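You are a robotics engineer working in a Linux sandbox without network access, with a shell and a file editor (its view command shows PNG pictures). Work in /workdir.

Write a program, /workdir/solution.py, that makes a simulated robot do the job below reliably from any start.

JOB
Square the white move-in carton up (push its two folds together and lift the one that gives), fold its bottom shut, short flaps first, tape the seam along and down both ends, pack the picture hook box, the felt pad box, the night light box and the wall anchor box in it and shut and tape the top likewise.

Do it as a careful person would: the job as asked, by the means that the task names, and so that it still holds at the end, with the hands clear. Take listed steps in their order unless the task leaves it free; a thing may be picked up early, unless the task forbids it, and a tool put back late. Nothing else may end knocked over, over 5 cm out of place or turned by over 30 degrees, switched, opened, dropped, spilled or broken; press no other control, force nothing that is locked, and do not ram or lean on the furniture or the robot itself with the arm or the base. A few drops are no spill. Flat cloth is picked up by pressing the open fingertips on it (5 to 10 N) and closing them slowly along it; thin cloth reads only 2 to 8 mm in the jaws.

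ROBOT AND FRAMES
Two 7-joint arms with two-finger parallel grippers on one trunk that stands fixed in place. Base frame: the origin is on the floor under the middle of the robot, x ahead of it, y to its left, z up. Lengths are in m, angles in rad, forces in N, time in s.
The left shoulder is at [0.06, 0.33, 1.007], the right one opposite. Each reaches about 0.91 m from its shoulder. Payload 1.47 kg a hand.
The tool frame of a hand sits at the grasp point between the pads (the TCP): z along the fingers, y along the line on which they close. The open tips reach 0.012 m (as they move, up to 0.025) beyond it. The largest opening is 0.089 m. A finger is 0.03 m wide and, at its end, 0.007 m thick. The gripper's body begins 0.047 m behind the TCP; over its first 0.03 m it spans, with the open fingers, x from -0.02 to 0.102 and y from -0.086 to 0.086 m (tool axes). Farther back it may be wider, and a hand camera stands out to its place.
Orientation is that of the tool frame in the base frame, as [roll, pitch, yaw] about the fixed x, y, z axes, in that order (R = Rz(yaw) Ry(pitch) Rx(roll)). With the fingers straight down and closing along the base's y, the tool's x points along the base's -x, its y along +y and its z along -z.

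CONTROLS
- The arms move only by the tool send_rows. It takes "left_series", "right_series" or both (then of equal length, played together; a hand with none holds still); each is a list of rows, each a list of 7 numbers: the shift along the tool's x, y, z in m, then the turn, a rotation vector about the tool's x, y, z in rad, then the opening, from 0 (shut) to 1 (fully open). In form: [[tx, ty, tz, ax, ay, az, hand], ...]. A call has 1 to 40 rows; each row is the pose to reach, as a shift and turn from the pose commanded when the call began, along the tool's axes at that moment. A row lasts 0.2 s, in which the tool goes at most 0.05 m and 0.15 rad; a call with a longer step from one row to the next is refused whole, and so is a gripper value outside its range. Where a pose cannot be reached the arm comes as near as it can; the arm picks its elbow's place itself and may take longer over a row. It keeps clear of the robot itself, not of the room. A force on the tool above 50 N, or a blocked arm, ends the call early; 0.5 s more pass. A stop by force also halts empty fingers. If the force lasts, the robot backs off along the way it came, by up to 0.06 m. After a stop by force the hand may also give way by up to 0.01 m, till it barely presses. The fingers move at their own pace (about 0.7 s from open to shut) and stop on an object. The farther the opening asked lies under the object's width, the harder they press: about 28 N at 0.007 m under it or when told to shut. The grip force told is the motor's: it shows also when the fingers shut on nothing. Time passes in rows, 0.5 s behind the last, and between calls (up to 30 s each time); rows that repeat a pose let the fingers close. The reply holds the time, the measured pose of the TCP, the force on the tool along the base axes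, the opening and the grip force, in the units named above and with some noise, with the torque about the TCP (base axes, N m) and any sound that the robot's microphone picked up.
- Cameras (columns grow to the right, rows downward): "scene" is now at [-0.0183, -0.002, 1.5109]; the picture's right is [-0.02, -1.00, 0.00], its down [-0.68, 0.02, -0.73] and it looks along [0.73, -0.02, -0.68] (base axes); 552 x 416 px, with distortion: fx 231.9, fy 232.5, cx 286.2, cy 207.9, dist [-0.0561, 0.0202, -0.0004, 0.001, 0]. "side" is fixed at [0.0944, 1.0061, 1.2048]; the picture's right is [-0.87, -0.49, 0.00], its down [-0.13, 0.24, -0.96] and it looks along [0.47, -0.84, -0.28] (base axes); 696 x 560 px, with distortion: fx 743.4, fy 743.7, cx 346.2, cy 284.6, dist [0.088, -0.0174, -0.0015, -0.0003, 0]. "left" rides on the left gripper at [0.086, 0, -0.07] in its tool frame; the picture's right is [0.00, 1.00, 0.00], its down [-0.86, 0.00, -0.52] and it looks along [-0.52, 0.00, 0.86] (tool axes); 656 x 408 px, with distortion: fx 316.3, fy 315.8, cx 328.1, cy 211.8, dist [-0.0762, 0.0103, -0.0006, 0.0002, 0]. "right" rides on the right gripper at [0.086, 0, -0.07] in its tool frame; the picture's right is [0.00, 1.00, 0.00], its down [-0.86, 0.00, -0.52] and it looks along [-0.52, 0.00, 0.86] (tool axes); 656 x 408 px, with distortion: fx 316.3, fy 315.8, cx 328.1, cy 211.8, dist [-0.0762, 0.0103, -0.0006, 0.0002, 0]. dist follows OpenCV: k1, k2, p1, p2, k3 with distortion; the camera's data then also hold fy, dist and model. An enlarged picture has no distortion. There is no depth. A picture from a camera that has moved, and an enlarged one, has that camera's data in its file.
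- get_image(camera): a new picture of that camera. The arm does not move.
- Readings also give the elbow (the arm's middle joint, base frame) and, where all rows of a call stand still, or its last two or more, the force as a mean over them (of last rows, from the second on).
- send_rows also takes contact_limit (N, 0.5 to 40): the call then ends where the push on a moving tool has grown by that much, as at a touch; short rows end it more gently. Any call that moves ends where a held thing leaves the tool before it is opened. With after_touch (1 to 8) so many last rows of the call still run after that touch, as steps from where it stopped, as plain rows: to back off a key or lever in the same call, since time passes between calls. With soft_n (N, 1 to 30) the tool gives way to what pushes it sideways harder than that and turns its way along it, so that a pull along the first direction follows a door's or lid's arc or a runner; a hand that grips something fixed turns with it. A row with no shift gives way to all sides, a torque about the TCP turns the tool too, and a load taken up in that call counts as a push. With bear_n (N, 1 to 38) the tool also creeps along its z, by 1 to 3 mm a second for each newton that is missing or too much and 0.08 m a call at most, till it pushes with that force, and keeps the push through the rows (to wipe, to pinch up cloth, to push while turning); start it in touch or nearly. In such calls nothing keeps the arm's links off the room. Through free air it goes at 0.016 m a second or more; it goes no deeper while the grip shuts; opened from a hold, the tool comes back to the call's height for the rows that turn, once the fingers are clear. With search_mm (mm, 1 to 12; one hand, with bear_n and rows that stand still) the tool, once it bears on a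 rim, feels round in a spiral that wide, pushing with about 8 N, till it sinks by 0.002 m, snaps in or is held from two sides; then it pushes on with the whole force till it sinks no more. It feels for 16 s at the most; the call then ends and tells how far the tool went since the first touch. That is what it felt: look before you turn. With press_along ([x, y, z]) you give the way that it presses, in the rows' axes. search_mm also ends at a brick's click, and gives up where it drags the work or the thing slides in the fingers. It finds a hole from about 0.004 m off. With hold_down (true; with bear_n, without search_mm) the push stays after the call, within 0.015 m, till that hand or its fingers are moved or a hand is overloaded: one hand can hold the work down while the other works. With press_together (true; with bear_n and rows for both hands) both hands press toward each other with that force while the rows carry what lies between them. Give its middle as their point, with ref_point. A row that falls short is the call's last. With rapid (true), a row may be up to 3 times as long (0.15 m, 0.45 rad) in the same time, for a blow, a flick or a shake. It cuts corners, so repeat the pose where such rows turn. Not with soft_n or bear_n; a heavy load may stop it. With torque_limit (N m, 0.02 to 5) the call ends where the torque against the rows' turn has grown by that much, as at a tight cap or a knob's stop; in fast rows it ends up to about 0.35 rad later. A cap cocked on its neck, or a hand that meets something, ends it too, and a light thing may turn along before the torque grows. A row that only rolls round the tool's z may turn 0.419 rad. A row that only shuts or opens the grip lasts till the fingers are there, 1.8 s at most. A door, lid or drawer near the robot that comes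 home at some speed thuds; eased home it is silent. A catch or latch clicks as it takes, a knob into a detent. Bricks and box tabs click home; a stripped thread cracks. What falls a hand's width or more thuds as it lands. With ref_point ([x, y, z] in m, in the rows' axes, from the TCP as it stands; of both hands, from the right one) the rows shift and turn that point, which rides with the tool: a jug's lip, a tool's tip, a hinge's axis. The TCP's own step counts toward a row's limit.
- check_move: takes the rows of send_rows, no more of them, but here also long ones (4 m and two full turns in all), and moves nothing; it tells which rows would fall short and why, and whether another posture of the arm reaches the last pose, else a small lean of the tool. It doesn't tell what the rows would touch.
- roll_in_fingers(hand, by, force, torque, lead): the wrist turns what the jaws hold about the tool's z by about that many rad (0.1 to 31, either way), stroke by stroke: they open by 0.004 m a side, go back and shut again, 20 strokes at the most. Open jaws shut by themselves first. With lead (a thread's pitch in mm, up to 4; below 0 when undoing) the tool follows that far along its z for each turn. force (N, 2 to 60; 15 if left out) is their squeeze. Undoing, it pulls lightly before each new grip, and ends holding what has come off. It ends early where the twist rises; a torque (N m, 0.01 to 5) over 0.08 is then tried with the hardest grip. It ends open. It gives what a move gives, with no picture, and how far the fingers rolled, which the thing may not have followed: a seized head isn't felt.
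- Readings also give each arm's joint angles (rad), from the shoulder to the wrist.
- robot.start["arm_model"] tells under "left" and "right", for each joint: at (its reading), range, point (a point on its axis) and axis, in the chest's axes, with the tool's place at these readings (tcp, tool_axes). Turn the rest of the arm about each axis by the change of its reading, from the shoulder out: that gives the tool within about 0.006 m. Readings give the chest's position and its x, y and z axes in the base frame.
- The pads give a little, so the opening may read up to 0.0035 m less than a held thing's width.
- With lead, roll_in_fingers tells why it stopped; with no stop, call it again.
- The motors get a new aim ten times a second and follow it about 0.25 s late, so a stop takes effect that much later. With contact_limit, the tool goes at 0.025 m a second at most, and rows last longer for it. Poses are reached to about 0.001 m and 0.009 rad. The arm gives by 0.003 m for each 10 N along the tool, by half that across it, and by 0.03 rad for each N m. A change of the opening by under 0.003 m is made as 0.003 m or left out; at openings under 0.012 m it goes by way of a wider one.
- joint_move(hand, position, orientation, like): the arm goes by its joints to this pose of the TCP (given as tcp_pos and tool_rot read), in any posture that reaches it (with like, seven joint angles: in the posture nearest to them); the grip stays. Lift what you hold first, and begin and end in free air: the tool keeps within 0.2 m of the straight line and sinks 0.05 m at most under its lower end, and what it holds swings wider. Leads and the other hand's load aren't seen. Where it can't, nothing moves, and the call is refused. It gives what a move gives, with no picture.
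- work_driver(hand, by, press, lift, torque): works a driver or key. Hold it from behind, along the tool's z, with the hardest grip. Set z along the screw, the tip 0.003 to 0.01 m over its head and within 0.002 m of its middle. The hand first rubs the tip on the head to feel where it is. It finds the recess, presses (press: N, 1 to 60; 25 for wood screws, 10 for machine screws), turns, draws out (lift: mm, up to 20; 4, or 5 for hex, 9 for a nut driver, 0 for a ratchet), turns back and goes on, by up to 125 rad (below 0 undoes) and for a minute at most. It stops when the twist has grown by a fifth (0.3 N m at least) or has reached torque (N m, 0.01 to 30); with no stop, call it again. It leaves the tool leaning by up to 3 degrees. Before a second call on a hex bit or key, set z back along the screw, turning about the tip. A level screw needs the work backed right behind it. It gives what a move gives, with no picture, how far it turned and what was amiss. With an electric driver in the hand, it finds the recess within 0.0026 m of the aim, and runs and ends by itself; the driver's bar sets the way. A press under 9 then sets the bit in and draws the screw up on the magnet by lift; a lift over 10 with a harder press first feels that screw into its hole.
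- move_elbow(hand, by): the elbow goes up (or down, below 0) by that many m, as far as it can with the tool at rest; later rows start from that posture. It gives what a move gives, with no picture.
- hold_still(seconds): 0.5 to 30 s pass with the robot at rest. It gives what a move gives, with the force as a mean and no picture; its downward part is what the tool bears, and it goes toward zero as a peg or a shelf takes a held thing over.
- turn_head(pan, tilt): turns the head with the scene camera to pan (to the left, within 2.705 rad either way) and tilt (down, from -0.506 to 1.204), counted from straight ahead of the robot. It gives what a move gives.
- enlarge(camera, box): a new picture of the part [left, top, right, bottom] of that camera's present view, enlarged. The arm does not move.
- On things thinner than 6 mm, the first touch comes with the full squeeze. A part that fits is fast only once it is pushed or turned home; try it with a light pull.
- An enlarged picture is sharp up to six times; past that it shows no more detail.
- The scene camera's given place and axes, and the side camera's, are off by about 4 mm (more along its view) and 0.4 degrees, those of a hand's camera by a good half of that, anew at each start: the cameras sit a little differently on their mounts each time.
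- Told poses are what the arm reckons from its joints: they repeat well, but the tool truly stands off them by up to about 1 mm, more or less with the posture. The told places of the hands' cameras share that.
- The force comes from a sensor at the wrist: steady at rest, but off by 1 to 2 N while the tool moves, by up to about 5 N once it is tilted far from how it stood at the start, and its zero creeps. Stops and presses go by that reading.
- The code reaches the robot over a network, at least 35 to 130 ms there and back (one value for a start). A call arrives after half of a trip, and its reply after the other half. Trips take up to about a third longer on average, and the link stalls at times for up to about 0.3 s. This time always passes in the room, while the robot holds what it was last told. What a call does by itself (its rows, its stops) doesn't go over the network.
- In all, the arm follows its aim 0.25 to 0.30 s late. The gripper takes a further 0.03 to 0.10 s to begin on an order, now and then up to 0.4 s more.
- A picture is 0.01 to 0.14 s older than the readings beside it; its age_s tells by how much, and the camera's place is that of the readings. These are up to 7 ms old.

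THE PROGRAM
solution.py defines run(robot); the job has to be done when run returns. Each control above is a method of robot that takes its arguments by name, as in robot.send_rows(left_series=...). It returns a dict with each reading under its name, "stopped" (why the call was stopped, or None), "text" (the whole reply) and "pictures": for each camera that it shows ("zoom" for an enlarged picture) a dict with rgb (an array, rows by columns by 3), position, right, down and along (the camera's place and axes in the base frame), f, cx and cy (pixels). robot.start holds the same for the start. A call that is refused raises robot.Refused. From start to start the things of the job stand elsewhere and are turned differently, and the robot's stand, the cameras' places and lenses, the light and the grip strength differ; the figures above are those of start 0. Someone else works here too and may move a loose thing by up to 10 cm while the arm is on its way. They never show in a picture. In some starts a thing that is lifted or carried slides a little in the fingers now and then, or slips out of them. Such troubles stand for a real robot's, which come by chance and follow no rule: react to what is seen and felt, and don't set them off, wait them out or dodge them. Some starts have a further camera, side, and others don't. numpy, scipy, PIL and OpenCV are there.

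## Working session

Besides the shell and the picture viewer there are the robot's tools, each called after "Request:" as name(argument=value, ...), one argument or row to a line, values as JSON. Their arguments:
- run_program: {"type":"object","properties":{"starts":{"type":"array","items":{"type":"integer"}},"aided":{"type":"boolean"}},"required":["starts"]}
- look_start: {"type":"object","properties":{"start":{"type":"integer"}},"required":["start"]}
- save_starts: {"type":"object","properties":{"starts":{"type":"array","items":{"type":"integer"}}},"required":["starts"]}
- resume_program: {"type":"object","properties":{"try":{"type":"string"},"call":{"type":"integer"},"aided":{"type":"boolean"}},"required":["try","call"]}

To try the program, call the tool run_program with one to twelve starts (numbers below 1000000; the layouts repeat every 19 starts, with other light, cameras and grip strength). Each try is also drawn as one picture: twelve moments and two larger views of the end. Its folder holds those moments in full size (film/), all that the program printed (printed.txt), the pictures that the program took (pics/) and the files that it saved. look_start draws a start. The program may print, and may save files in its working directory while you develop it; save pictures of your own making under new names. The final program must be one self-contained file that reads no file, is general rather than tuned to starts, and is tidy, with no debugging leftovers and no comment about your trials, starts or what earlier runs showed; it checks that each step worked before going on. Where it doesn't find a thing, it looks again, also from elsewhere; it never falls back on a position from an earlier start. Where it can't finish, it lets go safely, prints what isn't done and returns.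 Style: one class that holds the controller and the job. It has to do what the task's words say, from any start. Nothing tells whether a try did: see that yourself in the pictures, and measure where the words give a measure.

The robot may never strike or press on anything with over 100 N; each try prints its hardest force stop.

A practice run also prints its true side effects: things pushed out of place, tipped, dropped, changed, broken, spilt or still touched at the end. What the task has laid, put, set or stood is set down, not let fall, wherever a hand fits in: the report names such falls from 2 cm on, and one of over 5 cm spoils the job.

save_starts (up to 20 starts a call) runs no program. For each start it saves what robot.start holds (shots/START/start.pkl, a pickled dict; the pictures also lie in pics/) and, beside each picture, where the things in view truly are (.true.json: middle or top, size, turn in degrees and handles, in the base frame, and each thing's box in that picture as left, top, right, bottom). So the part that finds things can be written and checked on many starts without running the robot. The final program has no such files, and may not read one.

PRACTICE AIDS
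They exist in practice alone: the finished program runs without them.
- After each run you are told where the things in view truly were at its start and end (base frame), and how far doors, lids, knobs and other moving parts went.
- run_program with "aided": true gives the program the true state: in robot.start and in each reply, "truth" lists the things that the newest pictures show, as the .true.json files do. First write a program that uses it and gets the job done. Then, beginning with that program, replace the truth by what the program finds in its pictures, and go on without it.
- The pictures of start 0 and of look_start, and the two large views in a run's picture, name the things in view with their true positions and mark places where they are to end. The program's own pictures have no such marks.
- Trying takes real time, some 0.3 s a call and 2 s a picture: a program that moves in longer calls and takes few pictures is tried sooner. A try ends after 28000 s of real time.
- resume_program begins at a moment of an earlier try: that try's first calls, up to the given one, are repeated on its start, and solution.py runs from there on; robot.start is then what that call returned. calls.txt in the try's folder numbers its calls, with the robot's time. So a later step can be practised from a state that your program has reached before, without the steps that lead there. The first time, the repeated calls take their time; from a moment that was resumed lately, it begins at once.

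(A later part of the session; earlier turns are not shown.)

View /workdir/v/a.png

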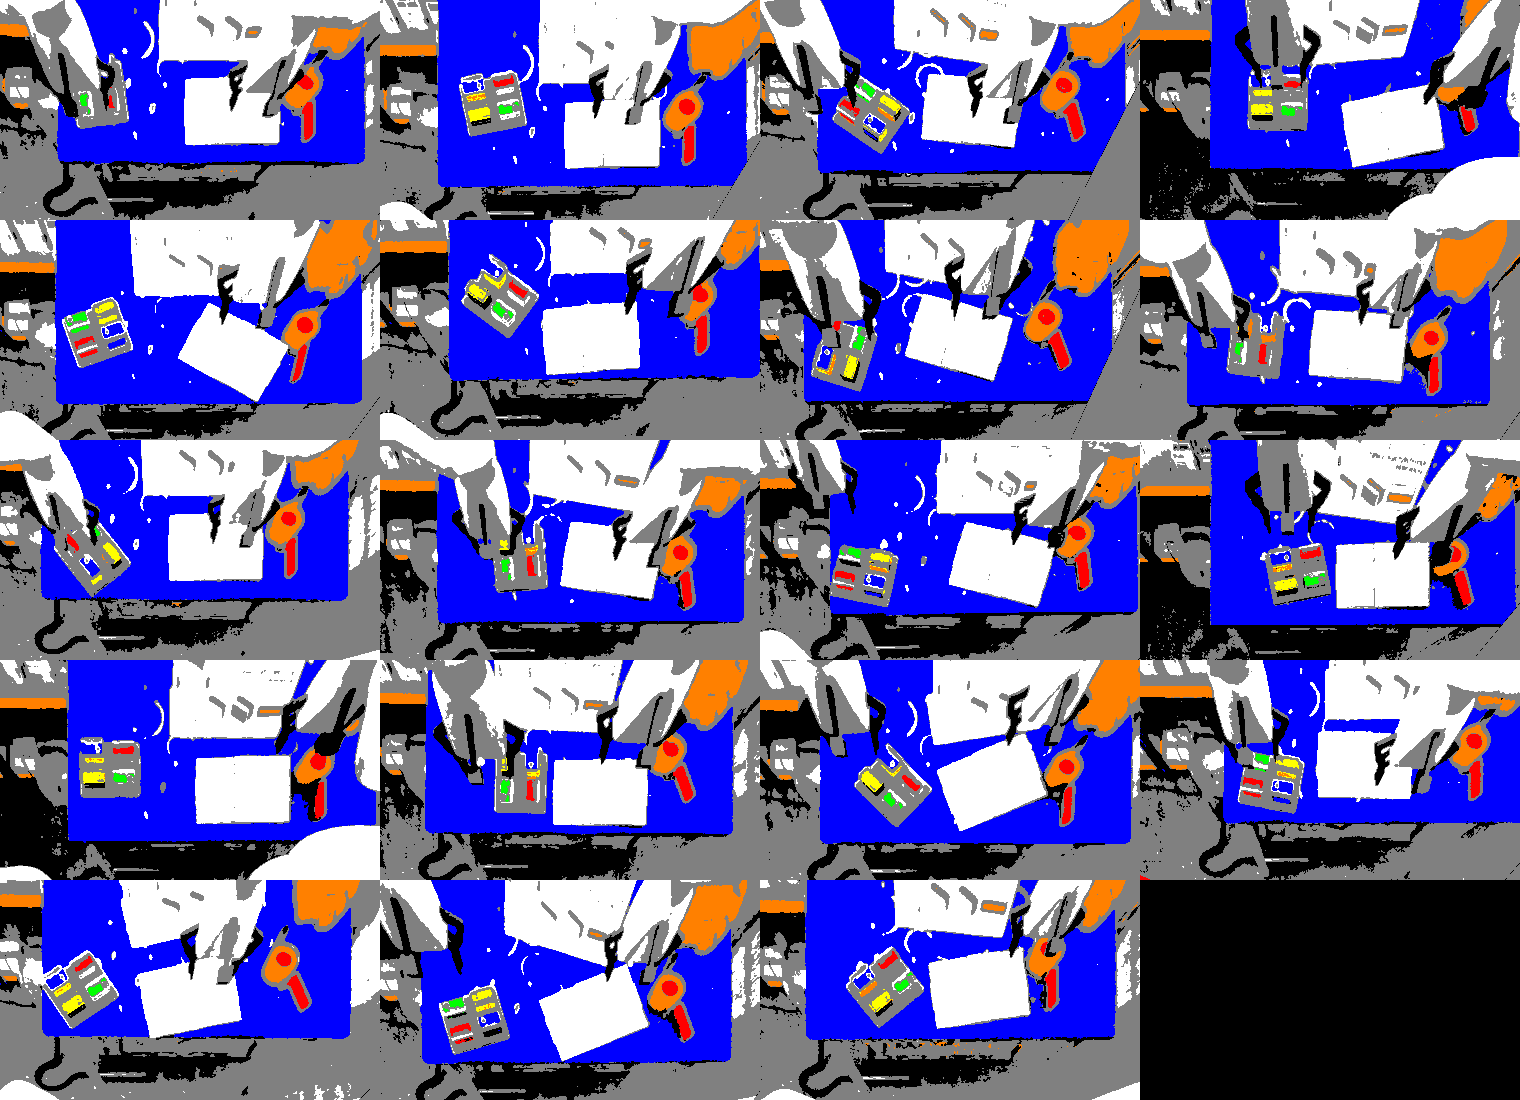

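```bash
cd /workdir && ls -la . src runs | head -80
```

```text
.:
total 100
drwxr-xr-x  8 agent agent  4096 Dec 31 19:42 .
drwxr-xr-x 22 root  root   4096 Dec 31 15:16 ..
-rw-r--r--  1 agent agent  1853 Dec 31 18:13 cam.py
-rw-r--r--  1 agent agent  1619 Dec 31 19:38 e.py
-rw-r--r--  1 agent agent   851 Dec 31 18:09 exp1.py
-rw-r--r--  1 agent agent  1600 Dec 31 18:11 kin.py
-rw-r--r--  1 agent agent  8778 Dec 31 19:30 lib.py
-rw-r--r--  1 agent agent  1390 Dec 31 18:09 lib0.py
-rwxr-xr-x  1 agent agent   378 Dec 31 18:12 m.sh
-rw-r--r--  1 agent agent   578 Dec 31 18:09 mont.py
drwxr-xr-x  2 agent agent  4096 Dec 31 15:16 pics
-rw-r--r--  1 agent agent  1968 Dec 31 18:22 plan.py
drwxr-xr-x 28 agent agent  4096 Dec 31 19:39 runs
drwxr-xr-x 21 agent agent  4096 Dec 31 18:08 shots
-rw-r--r--  1 agent agent 10397 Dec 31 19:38 solution.py
drwxr-xr-x  2 agent agent  4096 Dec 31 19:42 src
drwxr-xr-x  3 agent agent  4096 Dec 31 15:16 start0
-rw-r--r--  1 agent agent   729 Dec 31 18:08 summ.py
-rw-r--r--  1 agent agent  1185 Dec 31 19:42 t.py
drwxr-xr-x  2 agent agent  4096 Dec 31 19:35 v

runs:
total 112
drwxr-xr-x 28 agent agent 4096 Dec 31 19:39 .
drwxr-xr-x  8 agent agent 4096 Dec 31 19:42 ..
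drwxr-xr-x  4 agent agent 4096 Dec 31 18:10 002_start0
drwxr-xr-x  4 agent agent 4096 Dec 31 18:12 003_start12
drwxr-xr-x  4 agent agent 4096 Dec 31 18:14 004_start1
drwxr-xr-x  4 agent agent 4096 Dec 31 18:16 005_start1
drwxr-xr-x  4 agent agent 4096 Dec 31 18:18 006_start1
drwxr-xr-x  4 agent agent 4096 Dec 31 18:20 007_start1
drwxr-xr-x  4 agent agent 4096 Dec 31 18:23 008_start1
drwxr-xr-x  4 agent agent 4096 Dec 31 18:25 009_start1
drwxr-xr-x  4 agent agent 4096 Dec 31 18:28 010_start1
drwxr-xr-x  4 agent agent 4096 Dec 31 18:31 011_start1
drwxr-xr-x  4 agent agent 4096 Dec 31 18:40 012_start1
drwxr-xr-x  4 agent agent 4096 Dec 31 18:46 013_start1
drwxr-xr-x  4 agent agent 4096 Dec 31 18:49 014_start1
drwxr-xr-x  4 agent agent 4096 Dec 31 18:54 015_start1
drwxr-xr-x  4 agent agent 4096 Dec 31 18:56 016_start1
drwxr-xr-x  4 agent agent 4096 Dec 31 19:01 017_start1
drwxr-xr-x  4 agent agent 4096 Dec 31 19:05 018_start1
drwxr-xr-x  4 agent agent 4096 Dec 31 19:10 019_start1
drwxr-xr-x  4 agent agent 4096 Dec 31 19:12 020_start1
drwxr-xr-x  4 agent agent 4096 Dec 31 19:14 021_start1
drwxr-xr-x  4 agent agent 4096 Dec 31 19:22 022_start1
drwxr-xr-x  4 agent agent 4096 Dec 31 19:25 023_start1
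drwxr-xr-x  4 agent agent 4096 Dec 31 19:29 024_start1
drwxr-xr-x  3 agent agent 4096 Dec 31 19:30 025_start1
drwxr-xr-x  4 agent agent 4096 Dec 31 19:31 026_start1
drwxr-xr-x  4 agent agent 4096 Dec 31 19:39 027_start1

src:
total 20
drwxr-xr-x 2 agent agent  4096 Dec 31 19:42 .
drwxr-xr-x 8 agent agent  4096 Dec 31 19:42 ..
-rw-r--r-- 1 agent agent 11625 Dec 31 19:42 a_head.py
```

```bash
cd /workdir && cat src/a_head.py && cat t.py
```

```text
"""Square up a flat carton, tape its bottom, pack four small boxes and tape its top."""
import math
from collections import namedtuple

import cv2
import numpy as np
from scipy.spatial.transform import Rotation

HANDS = ("left", "right")
UP = np.array([0.0, 0.0, 1.0])
AHEAD = np.array([1.0, 0.0, 0.0])
TABLE = 0.74

# The carton: walls between their creases, card and flaps.
LENGTH, WIDTH, HEIGHT, CARD, FLAP = 0.22, 0.15, 0.102, 0.0035, 0.075
FLAT = (LENGTH + WIDTH, HEIGHT + 2 * FLAP)
ON_FLAPS = TABLE + FLAP + HEIGHT / 2      # height of the walls' middle, bottom up
ON_END = TABLE + (LENGTH + CARD) / 2      # the same, standing on an end
UPRIGHT = TABLE + (HEIGHT + CARD) / 2     # the same, standing on its bottom

# The boxes in packing order, and the top of the board that they lie on.
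BOXES = {
    "picture hook box": (0.082, 0.052, 0.034),
    "felt pad box": (0.084, 0.048, 0.028),
    "night light box": (0.078, 0.056, 0.038),
    "wall anchor box": (0.080, 0.050, 0.033),
}
BOARD = TABLE + 0.009

# The tape gun lying on its side; x runs from the middle of its roll toward its tip.
GUN_GRIP = np.array([-0.090, -0.0255, TABLE + 0.033])
ROLLER = np.array([0.196, 0.033, 0.003])  # in the frame of the hand that holds it
ROLLER_RADIUS = 0.0125

OPEN = 0.089
FAST, EASY, SLOW = 0.04, 0.012, 0.004     # metres a row
SHOULDERS = {"left": np.array([0.06, 0.33, 1.007]), "right": np.array([0.06, -0.33, 1.007])}
PARKED = {"left": np.array([0.30, 0.47, 1.08]), "right": np.array([0.30, -0.56, 1.08])}
LEAST_TWIST = {"left": -225.0, "right": -170.0}

MAP_CORNER, MAP_CELL, MAP_SHAPE = np.array([0.25, -0.9]), 0.004, (220, 380)

Pose = namedtuple("Pose", "at axes gap", defaults=(None,))
Place = namedtuple("Place", "x y yaw")


class Trouble(Exception):
    """A step has not worked."""


def sin(degrees):
    return math.sin(math.radians(degrees))


def cos(degrees):
    return math.cos(math.radians(degrees))


def wrap(degrees, period=360.0):
    return (degrees + period / 2) % period - period / 2


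def unit(vector):
    return np.asarray(vector, float) / np.linalg.norm(vector)


def heading(degrees):
    return np.array([cos(degrees), sin(degrees), 0.0])


def bearing(vector):
    return math.degrees(math.atan2(vector[1], vector[0]))


def point(place, along=0.0, across=0.0, z=0.0):
    """A point given in the frame of a thing on the table; z is its height above the floor."""
    c, s = cos(place.yaw), sin(place.yaw)
    return np.array([place.x + along * c - across * s, place.y + along * s + across * c, z])


def between(start, end, share):
    return Place(*(a + (b - a) * share for a, b in zip(start, end)))


def apart(one, other):
    return math.hypot(one.x - other.x, one.y - other.y)


def frame(z, x):
    """Tool axes with the fingers along z and the camera toward x."""
    z = unit(z)
    x = unit(x - z * (x @ z))
    y = np.array([z[1] * x[2] - z[2] * x[1], z[2] * x[0] - z[0] * x[2], z[0] * x[1] - z[1] * x[0]])
    return np.column_stack([x, y, z])


def leaning(toward, degrees, camera):
    """Tool axes with the fingers down and the wrist leaning toward a direction."""
    return frame(-UP * cos(degrees) - toward * sin(degrees), camera)


def finger_reach(gap):
    """How far the fingertips stand beyond the TCP at this opening."""
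    return math.sqrt(0.055 ** 2 - (gap / 2 - 0.009) ** 2) - 0.0298


def tips_at(at, axes, gap=0.0):
    """The pose that has the middle between the fingertips at this point."""
    return Pose(at - axes[:, 2] * finger_reach(gap), axes, gap)


def shifted(pose, by):
    return pose._replace(at=pose.at + by)


def swing_twist(axes):
    """Split tool axes into the tilt from straight down and the camera's heading."""
    z = axes[:, 2]
    level = math.hypot(z[0], z[1])
    swing = np.array([z[1], -z[0], 0.0]) * (math.atan2(level, -z[2]) / max(level, 1e-9))
    return swing, bearing(Rotation.from_rotvec(-swing).apply(axes[:, 0]))


def from_swing_twist(swing, twist):
    return Rotation.from_rotvec(swing).as_matrix() @ frame(-UP, heading(twist))


def turn_between(one, other):
    return Rotation.from_matrix(one.T @ other).as_rotvec()


def spare_reach(hand, pose):
    """How far the wrist stays inside the range of its arm, neither stretched nor folded."""
    z = pose.axes[:, 2]
    offset = pose.at - 0.247 * z - SHOULDERS[hand]
    axial = offset @ z
    span = math.hypot(axial, math.sqrt(max(offset @ offset - axial ** 2, 0.0)) - 0.076)
    return min(0.645 - span, span - 0.14)


def within_reach(hand, pose):
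    """A pose in free air, drawn toward the shoulder as far as the arm needs."""
    back = unit((SHOULDERS[hand] - pose.at) * [1, 1, 0])
    for distance in np.arange(0.0, 0.2, 0.005):
        if spare_reach(hand, shifted(pose, back * distance)) > 0.012:
            return shifted(pose, back * distance)
    return pose


def project(picture, points):
    """Pixels (column, row) of points in the base frame."""
    offset = np.asarray(points, float) - np.asarray(picture["position"])
    depth = np.maximum(offset @ np.asarray(picture["along"]), 1e-3)
    x = np.clip(offset @ np.asarray(picture["right"]) / depth, -2.0, 2.0)
    y = np.clip(offset @ np.asarray(picture["down"]) / depth, -2.0, 2.0)
    if picture.get("dist") is not None:
        k1, k2, p1, p2, k3 = picture["dist"]
        r = x * x + y * y
        bulge = 1 + r * (k1 + r * (k2 + r * k3))
        x, y = (x * bulge + 2 * p1 * x * y + p2 * (r + 2 * x * x),
                y * bulge + 2 * p2 * x * y + p1 * (r + 2 * y * y))
    return np.stack([picture["cx"] + picture["f"] * x,
                     picture["cy"] + (picture.get("fy") or picture["f"]) * y], -1)


def sample(image, pixels, border=cv2.BORDER_REPLICATE):
    pixels = np.atleast_2d(pixels).astype(np.float32)
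    grid = pixels if pixels.ndim == 3 else pixels[None]
    values = cv2.remap(image, grid[..., 0], grid[..., 1], cv2.INTER_LINEAR, borderMode=border)
    return values if pixels.ndim == 3 else values[0]


def placed(place, points):
    """Points of a thing's own frame in the base frame."""
    c, s = cos(place.yaw), sin(place.yaw)
    return np.asarray(points) @ np.array([[c, s, 0], [-s, c, 0], [0, 0, 1]]) + [place.x, place.y, 0]


def lattice(xs, ys, z):
    x, y = np.meshgrid(xs, ys, indexing="ij")
    return np.stack([x, y, np.full_like(x, z)], -1)


def plan_view(picture, z):
    """The picture as a map of the level plane at height z; black where it is not seen."""
    xs, ys = (MAP_CORNER[i] + MAP_CELL * np.arange(MAP_SHAPE[i]) for i in range(2))
    return sample(picture["rgb"], project(picture, lattice(xs, ys, z)), cv2.BORDER_CONSTANT)


def colours(rgb):
    """Masks of the colours that tell the things apart."""
    r, g, b = np.moveaxis(np.log(rgb.astype(np.float32) + 8), -1, 0)
    seen = rgb.max(-1) > 0
    return {
        "blue": (b - r > 0.22) & (b - g > 0.05),
        "white": (abs(b - r) < 0.22) & (abs(g - r) < 0.15) & (g > math.log(105)),
        "red": (r - g > 0.7) & (g - b < 0.25),
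        "orange": (r - b > 0.75) & (g - b > 0.3) & (r - g > 0.28),
        "yellow": (g - b > 0.85) & (r - g < 0.28),
        "green": (g - r > 0.3) & (g - b > 0.1),
        "black": seen & (rgb.max(-1) < 50),
        "seen": seen,
    }


def best_match(layers, stencil, radius, yaws):
    """Place and score of the best match of a stencil, which gives one weight map a layer."""
    cells = np.arange(-round(radius / MAP_CELL), round(radius / MAP_CELL) + 1) * MAP_CELL
    x, y = np.meshgrid(cells, cells, indexing="ij")
    best = (-np.inf, None)
    for yaw in yaws:
        weights = stencil(x * cos(yaw) + y * sin(yaw), y * cos(yaw) - x * sin(yaw))
        score = sum(cv2.filter2D(layer.astype(np.float32), -1, np.float32(weight / weight.sum()),
                                 borderType=cv2.BORDER_CONSTANT)
                    for layer, weight in zip(layers, weights)) / len(layers)
        cell = np.unravel_index(score.argmax(), score.shape)
        if score[cell] > best[0]:
            best = (float(score[cell]), Place(*(MAP_CORNER + MAP_CELL * np.array(cell)), float(yaw)))
    return best[1], best[0]


def outline(corners, closed=True):
    corners = [np.asarray(corner, float) for corner in corners]
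    return list(zip(corners, corners[1:] + corners[:1] * closed))


def rectangle(length, width, z):
    return outline([(a * length / 2, b * width / 2, z) for a, b in ((1, 1), (-1, 1), (-1, -1), (1, -1))])


def block_edges(picture, place, length, width, foot, top, rim=True):
    """The edges of an upright block that the camera can see; those of its top only with rim."""
    eye = np.asarray(picture["position"])
    edges = rectangle(length, width, top) if rim else []
    uprights = {}
    for a, b in rectangle(length, width, foot):
        middle = placed(place, (a + b) / 2)
        if unit(eye - middle) @ unit((middle - point(place)) * [1, 1, 0]) > 0.08:
            edges.append((a, b))
            uprights.update({tuple(end): (end, end + UP * (top - foot)) for end in (a, b)})
    return edges + list(uprights.values())


def fit_edges(picture, edges, guess, shift, turn):
    """Slide and turn a thing's edges onto those in the picture: its place and the share that is seen."""
    points, directions = [], []
    spacing = sum(np.linalg.norm(b - a) for a, b in edges) / 130
    for a, b in edges:
        count = max(1, round(np.linalg.norm(b - a) / spacing))
        points += [a + (b - a) * (i + 0.5) / count for i in range(count)]
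        directions += [unit(b - a)] * count
    points, directions = np.array(points), np.array(directions)
    size = np.sqrt((points[:, :2] ** 2).sum(1).mean())
    metres = np.linalg.norm(placed(guess, points.mean(0)) - picture["position"]) / picture["f"]
    image = np.log(picture["rgb"].astype(np.float32) + 25)

    def contrast(view, place, offsets, across):
        pixels = project(picture, placed(place, points)[None] + offsets[:, None])
        tangent = project(picture, placed(place, points + 0.001 * directions)) - project(picture, placed(place, points))
        normal = tangent[:, ::-1] * [1, -1] * across / (np.linalg.norm(tangent, axis=1, keepdims=True) + 1e-9)
        jump = np.linalg.norm(sample(view, pixels + normal) - sample(view, pixels - normal), axis=-1)
        return jump / (jump + 0.25)

    step = max(min(shift / 5, size / 22), 0.8 * metres)
    leads = [guess]
    while True:
        across = max(1.2, step / metres)
        view = cv2.GaussianBlur(image, (0, 0), 0.6 * across)
        span = np.arange(-round(shift / step), round(shift / step) + 1) * step
        offsets = lattice(span, span, 0.0).reshape(-1, 3)
        yaw_step = math.degrees(step / size)
        found = []
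        for lead in leads:
            trials = []
            for k in range(-round(turn / yaw_step), round(turn / yaw_step) + 1):
                trial = lead._replace(yaw=lead.yaw + k * yaw_step)
                scores = contrast(view, trial, offsets, across).mean(1)
                trials += [(scores[i], Place(trial.x + offsets[i, 0], trial.y + offsets[i, 1], trial.yaw))
                           for i in np.argsort(scores)[-12:]]
            found += trials
        leads = []
        for _, place in sorted(found, reverse=True):
            if len(leads) < 4 and all(apart(place, other) + size * abs(math.radians(place.yaw - other.yaw))
                                      > 2.5 * step for other in leads):
                leads.append(place)
        if step < 0.6 * metres:
            seen = contrast(view, leads[0], np.zeros((1, 3)), 1.5) > 0.25
            return leads[0], float(seen.mean())
        shift, turn, step = step, yaw_step, step / 2
exec(open('src/a_head.py').read())
import cam,json,time
from PIL import Image
def flat_stencil(a,b):
    inside=(abs(a)<FLAT[0]/2)&(abs(b)<FLAT[1]/2)
    return inside,(abs(a)<FLAT[0]/2+0.02)&(abs(b)<FLAT[1]/2+0.02)&~inside
def gun_stencil(a,b):
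    r=np.hypot(a,b); return r<0.03,(r>0.038)&(r<0.052),(a>-0.18)&(a<-0.07)&(abs(b+0.0255)<0.012)
ims=[]
for s in range(19):
    c=cam.load(f'shots/{s}/pics/000_scene'); v=plan_view(c,TABLE+0.006); m=colours(v); t=time.time()
    f,sc=best_match([m['white'],m['blue']],flat_stencil,0.26,range(-180,0,4))
    m2=colours(plan_view(c,TABLE+0.05)); g,sg=best_match([m2['red'],m2['orange'],m2['red']],gun_stencil,0.2,range(-180,180,6))
    f2,q=fit_edges(c,rectangle(*FLAT,TABLE+0.006),f,0.02,5)
    print(s,np.round(f,3),round(sc,2),np.round(f2,3),round(q,2),'gun',np.round(g,3),round(sg,2),round(time.time()-t,1))
    o=np.zeros_like(v)+128
    for k,col in dict(blue=(0,0,255),white=(255,255,255),red=(255,0,0),orange=(255,128,0),yellow=(255,255,0),green=(0,255,0),black=(0,0,0)).items(): o[m[k]]=col
    ims.append(o[::-1,::-1])
ims.append(ims[0]*0)
Image.fromarray(np.vstack([np.hstack(ims[i:i+4]) for i in range(0,20,4)])).save('v/a.png')
```

```bash
cd /workdir && cat lib.py && cat m.sh mont.py
```

```text
import numpy as np, json, math, pickle
from scipy.spatial.transform import Rotation as Rot
from PIL import Image
np.set_printoptions(precision=4,suppress=True,linewidth=200)
A=np.array
def rpy(r): return Rot.from_euler('xyz',r).as_matrix()
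def torpy(R): return Rot.from_matrix(R).as_euler('xyz').tolist()
def unit(v): v=np.array(v,float); return v/np.linalg.norm(v)
def rot(axis,deg): return Rot.from_rotvec(unit(axis)*math.radians(deg)).as_matrix()
def frame(z,y):
    z=unit(z);y=np.array(y,float);y=unit(y-z*(y@z))
    return np.column_stack([np.cross(y,z),y,z])
def framex(z,x):
    z=unit(z);x=np.array(x,float);x=unit(x-z*(x@z))
    return np.column_stack([x,np.cross(z,x),z])
LOG=open('log.txt','w') if __name__!='lib' else None
def log(*a):
    print(*a,file=LOG,flush=True)
class B:
    def __init__(s,robot):
        s.r=robot; s.last=robot.start; s.n=0; s.truths=[]
        s.cmd={h:s.meas(h) for h in('left','right')}
        s.op={h:(1.0 if s.last[h+'_width']>0.087 else 0.0 if s.last[h+'_finger_force']>5 else s.last[h+'_width']/0.089) for h in s.cmd}
        s.T={}; s.cams={k:v for k,v in robot.start.get('pictures',{}).items() if k in('scene','side')}
        s.note(robot.start)
    def meas(s,h): return (np.array(s.last[h+'_tcp_pos']),rpy(s.last[h+'_tool_rot']))
    def note(s,r):
        for t in r.get('truth') or []: s.T[t['name'].replace('white move-in carton','C').strip()]=t
        s.cur={t['name'].replace('white move-in carton','C').strip():t for t in r.get('truth') or []}
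        s.truths.append((s.n,s.cur)); pickle.dump(s.truths,open('truths.pkl','wb'))
    def state(s):
        o=[]
        for n,t in sorted(s.cur.items()):
            if 'now' in t:
                if abs(t['now'])>0.5 and not n.endswith(('back wall',)): o.append(''.join(w[0] if w!='back' else 'k' for w in n.split()[1:])+'=%g'%t['now'])
            elif n=='C' or n=='red tape gun' and t['centre'][2]>0.7695: o.append(f"{n[-3:]}{t['centre']}y{t['yaw']}t{t['tilt']}")
        return ' '.join(o)
    def call(s,name,**kw):
        r=getattr(s.r,name)(**kw); s.n+=1; s.note(r)
        if 'left_tcp_pos' in r: s.last=r
        return r
    def pic(s,cam,box=None):
        r=s.call('get_image',camera=cam) if box is None else s.call('enlarge',camera=cam,box=list(box))
        return list(r['pictures'].values())[0]
    def zoom(s,cam,p,half):
        c=s.cams.get(cam)
        if c is None: c=s.cams[cam]=s.pic(cam)
        d=A(p)-c['position'];z=d@c['along'];u=c['cx']+c['f']*(d@c['right'])/z;v=c['cy']+c['f']*(d@c['down'])/z;w=c['f']*half/z
        H,W=c['rgb'].shape[:2]; return s.pic(cam,[max(0,int(u-w)),max(0,int(v-0.77*w)),min(W,int(u+w)),min(H,int(v+0.77*w))])
    def path(s,left=None,right=None,step=0.04,ast=0.12,**kw):
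        """lists of (p,R,op) waypoints, equal length if both"""
        W={h:w for h,w in(('left',left),('right',right)) if w}
        N=len(next(iter(W.values()))); rows={h:[] for h in W}; cur={h:(*s.cmd[h],s.op[h]) for h in W}
        for i in range(N):
            nx={}
            n=1
            for h in W:
                w=list(W[h][i])+[None]*3
                nx[h]=(cur[h][0] if w[0] is None else np.array(w[0],float),cur[h][1] if w[1] is None else w[1],cur[h][2] if w[2] is None else w[2])
                n=max(n,math.ceil(np.linalg.norm(nx[h][0]-cur[h][0])/step-1e-6),math.ceil(Rot.from_matrix(cur[h][1].T@nx[h][1]).magnitude()/ast-1e-6))
            for h in W:
                rv=Rot.from_matrix(cur[h][1].T@nx[h][1]).as_rotvec()
                for k in range(1,n+1):
                    rows[h].append((cur[h][0]+(nx[h][0]-cur[h][0])*k/n,cur[h][1]@Rot.from_rotvec(rv*k/n).as_matrix(),nx[h][2]))
                cur[h]=nx[h]
        M=len(next(iter(rows.values()))); i=0
        while i<M:
            j=min(M,i+40)
            for h in W:
                for k in range(i,j):
                    if k>i and Rot.from_matrix(s.cmd[h][1].T@rows[h][k][1]).magnitude()>2.6: j=k;break
            a={}
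            for h in W:
                p0,R0=s.cmd[h]
                a[h+'_series']=[[float(x) for x in(*(R0.T@(p-p0)),*Rot.from_matrix(R0.T@R).as_rotvec(),o)] for p,R,o in rows[h][i:j]]
            r=s.call('send_rows',**a,**kw)
            msg=''
            for h in W:
                p,R,o=rows[h][j-1]; s.op[h]=o; mp,mR=s.meas(h)
                e=np.linalg.norm(mp-p); ea=Rot.from_matrix(mR.T@R).magnitude(); F=np.linalg.norm(r[h+'_ft_force'])
                if r['stopped'] or 'out of reach' in r['text'] or any(k in kw for k in('soft_n','bear_n')): s.cmd[h]=(mp,mR); msg+=f' {h} OFF {e:.4f} {ea:.3f}'
                else:
                    s.cmd[h]=(p,R)
                    if e>0.003: msg+=f' {h[0]}err{(mp-p).round(4)}'
            s.show(msg,W)
            i=j
            if r['stopped'] or 'out of reach' in r['text']: break
        return r
    def show(s,msg='',W=('left','right')):
        r=s.last
        extra=[l for l in r['text'].split('\n') if not l.startswith(('clock','left_','right_','chest','head','left joints','right joints','stops so far'))]
        log(s.n,'t=%.1f'%r['clock'],*[f"{h[0].upper()}{r[h+'_tcp_pos']} F{r[h+'_ft_force']} w{r[h+'_width']}" for h in W],msg,*[e[:90] for e in extra],'|',s.state())
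    def go(s,h,p=None,R=None,op=None,**kw): return s.path(**{h:[(p,R,op)]},**kw)
    def jm(s,h,p,R,like=None):
        kw={} if like is None else dict(like=[float(x) for x in like])
        s.call('joint_move',hand=h,position=[float(x) for x in p],orientation=torpy(R),**kw); s.cmd[h]=s.meas(h); s.show('jm',[h]); log('   q',s.last[h+'_joint angles'])
    def hold(s,t=0.5): s.call('hold_still',seconds=t); s.show('hold')

def tip(p,R): return A(p,float)-R[:,2]*0.0245
def sind(a): return math.sin(math.radians(a))
def cosd(a): return math.cos(math.radians(a))
DOWN=framex([0,0,-1],[-1,0,0])
Z=A([0,0,1.])
def gunR(T,lean):
    gx=-Z*cosd(lean)-T*sind(lean); gy=-T*cosd(lean)+Z*sind(lean); return np.column_stack([gx,gy,np.cross(gx,gy)])
FWD=framex([0,0,-1],[1,0,0])
def reach(g): return math.sqrt(0.055**2-(g/2-0.009)**2)-0.0298
def home(b):
    for hh,y in(('right',-0.36),('left',0.25)): b.jm(hh,[0.45,y,1.05],FWD,like=[0,-0.28,0,2.09,0,1.33,0])
def roll(b,c0,c1,u,a0=60,a1=-30,top=0.90,gap=0.03,half=0.1135,pre=0.007):
    h=np.cross(Z,u); g=0.07
    Rl=framex(u*sind(28)-Z*cosd(28),-u)
    def L(c,d): return (c-u*(half+d)-Rl[:,2]*0.0245+Rl[:,0]*0.012,Rl,0)
    def Rr(c,a,d):
        e=Z*cosd(a)-h*sind(a); R=framex(-u*sind(20)-e*cosd(20),u)
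        return (c+u*(half+d)-R[:,2]*reach(g)+R[:,0]*0.012,R,g/0.089)
    b.path(left=[L(c0+Z*0.2,gap)],right=[Rr(c0+Z*0.2,a0,gap)])
    log(b.last['left_joint angles'],b.last['right_joint angles'])
    b.path(left=[L(c0,gap)],right=[Rr(c0,a0,gap)])
    b.zoom('scene',c0,0.35)
    b.path(left=[L(c0,-pre)],right=[Rr(c0,a0,-pre)],step=0.006)
    b.zoom('scene',c0,0.35)
    up0=c0.copy();up0[2]=top; up1=c1.copy();up1[2]=top
    b.path(left=[L(up0,-pre)],right=[Rr(up0,a0,-pre)],step=0.02)
    ts=np.linspace(0,1,15)[1:]
    b.path(left=[L(up0+(up1-up0)*t,-pre) for t in ts],right=[Rr(up0+(up1-up0)*t,a0+(a1-a0)*t,-pre) for t in ts])
    b.zoom('scene',c1,0.35)
    b.path(left=[L(c1,-pre)],right=[Rr(c1,a1,-pre)],step=0.01)
    log(b.last['left_joint angles'],b.last['right_joint angles'])
    b.zoom('scene',c1,0.35)
    b.path(left=[L(c1,gap)],right=[Rr(c1,a1,gap)],step=0.006)
    b.path(left=[L(c1+Z*0.2,gap+0.03)],right=[Rr(c1+Z*0.2,20,gap+0.03)])
    b.zoom('scene',c1,0.35)
def shortarc(b,c,u,a0,a1,r=0.055):
    def S(s,th,r=r,off=0.0):
        lean=np.interp(th,[90,140],[10,2])
        R=framex(-s*u*sind(lean)-Z*cosd(lean),s*u)
        P=c+s*u*0.1095+r*(-s*sind(th)*u+cosd(th)*Z)+(0.0035+off)*(s*cosd(th)*u+sind(th)*Z)
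        return (P-R[:,2]*0.0245+R[:,0]*np.interp(th,[70,90],[0.011,-0.011]),R,0)
    if a0 is None:
        b.path(left=[(S(-1,0,0.13,0.02)),S(-1,0,off=0.02)],right=[S(1,0,0.13,0.02),S(1,0,off=0.02)]); a0=-5
    T=np.linspace(a0,a1,int(abs(a1-a0)/10)+2)[1:]
    b.path(left=[S(-1,t) for t in T],right=[S(1,t) for t in T])
def longarc(b,c,u,a0,a1,r=0.055):
    h=np.cross(Z,u)
    def S(s,th,r=r,off=0.0):
        R=framex(-s*u*sind(30)-Z*cosd(30),s*u)
        P=c+s*u*0.012+s*h*0.075+r*(-s*sind(th)*h+cosd(th)*Z)+(0.0035+off)*(s*cosd(th)*h+sind(th)*Z)
        return (P-R[:,2]*0.0245-R[:,0]*0.011+s*h*0.006*(th<80),R,0)
    if a0 is None:
        b.path(left=[(S(-1,0,0.13,0.02)),S(-1,0,off=0.02)],right=[S(1,0,0.13,0.02),S(1,0,off=0.02)]); a0=-5
    T=np.linspace(a0,a1,int(abs(a1-a0)/10)+2)[1:]
    b.path(left=[S(-1,t) for t in T],right=[S(1,t) for t in T])
    return np.linalg.norm(b.last['left_ft_force'])
Rg=framex([sind(45),0,-cosd(45)],[0,0,1]); GOFF=A([0.198,-0.033,-0.003])
def gpose(p,T,lean): G=gunR(T,lean); return A(p)-G@GOFF,G@Rg
def roller(b): p,R=b.meas('right'); return p+R@Rg.T@GOFF
#!/bin/bash
# m.sh [cols] [scale] [glob-regex]: log + montage of the newest run's pictures
d=$(ls -d runs/* | sort | tail -1); echo $d
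[ -z "$NOLOG" ] && cut -c1-${W:-330} $d/log.txt | tail -${N:-60}
f=$(ls $d/pics/*.png | grep -v '/000_' | grep -E "${3:-.}")
[ -n "$f" ] && python3 mont.py v/a.png ${1:-3} ${2:-1} $f && echo $f | tr ' ' '\n' | xargs -n1 basename | tr '\n' ' '
import sys
from PIL import Image
def mont(files,out,cols,scale=1.0,crop=None):
    ims=[Image.open(f).convert('RGB') for f in files]
    if crop: ims=[i.crop(crop) for i in ims]
    ims=[i.resize((int(i.width*scale),int(i.height*scale)),Image.LANCZOS) for i in ims]
    w=max(i.width for i in ims);h=max(i.height for i in ims)
    rows=(len(ims)+cols-1)//cols
    M=Image.new('RGB',(w*cols,h*rows))
    for k,i in enumerate(ims): M.paste(i,((k%cols)*w,(k//cols)*h))
    M.save(out)
if __name__=='__main__':
    mont(sys.argv[4:],sys.argv[1],int(sys.argv[2]),float(sys.argv[3]))
```

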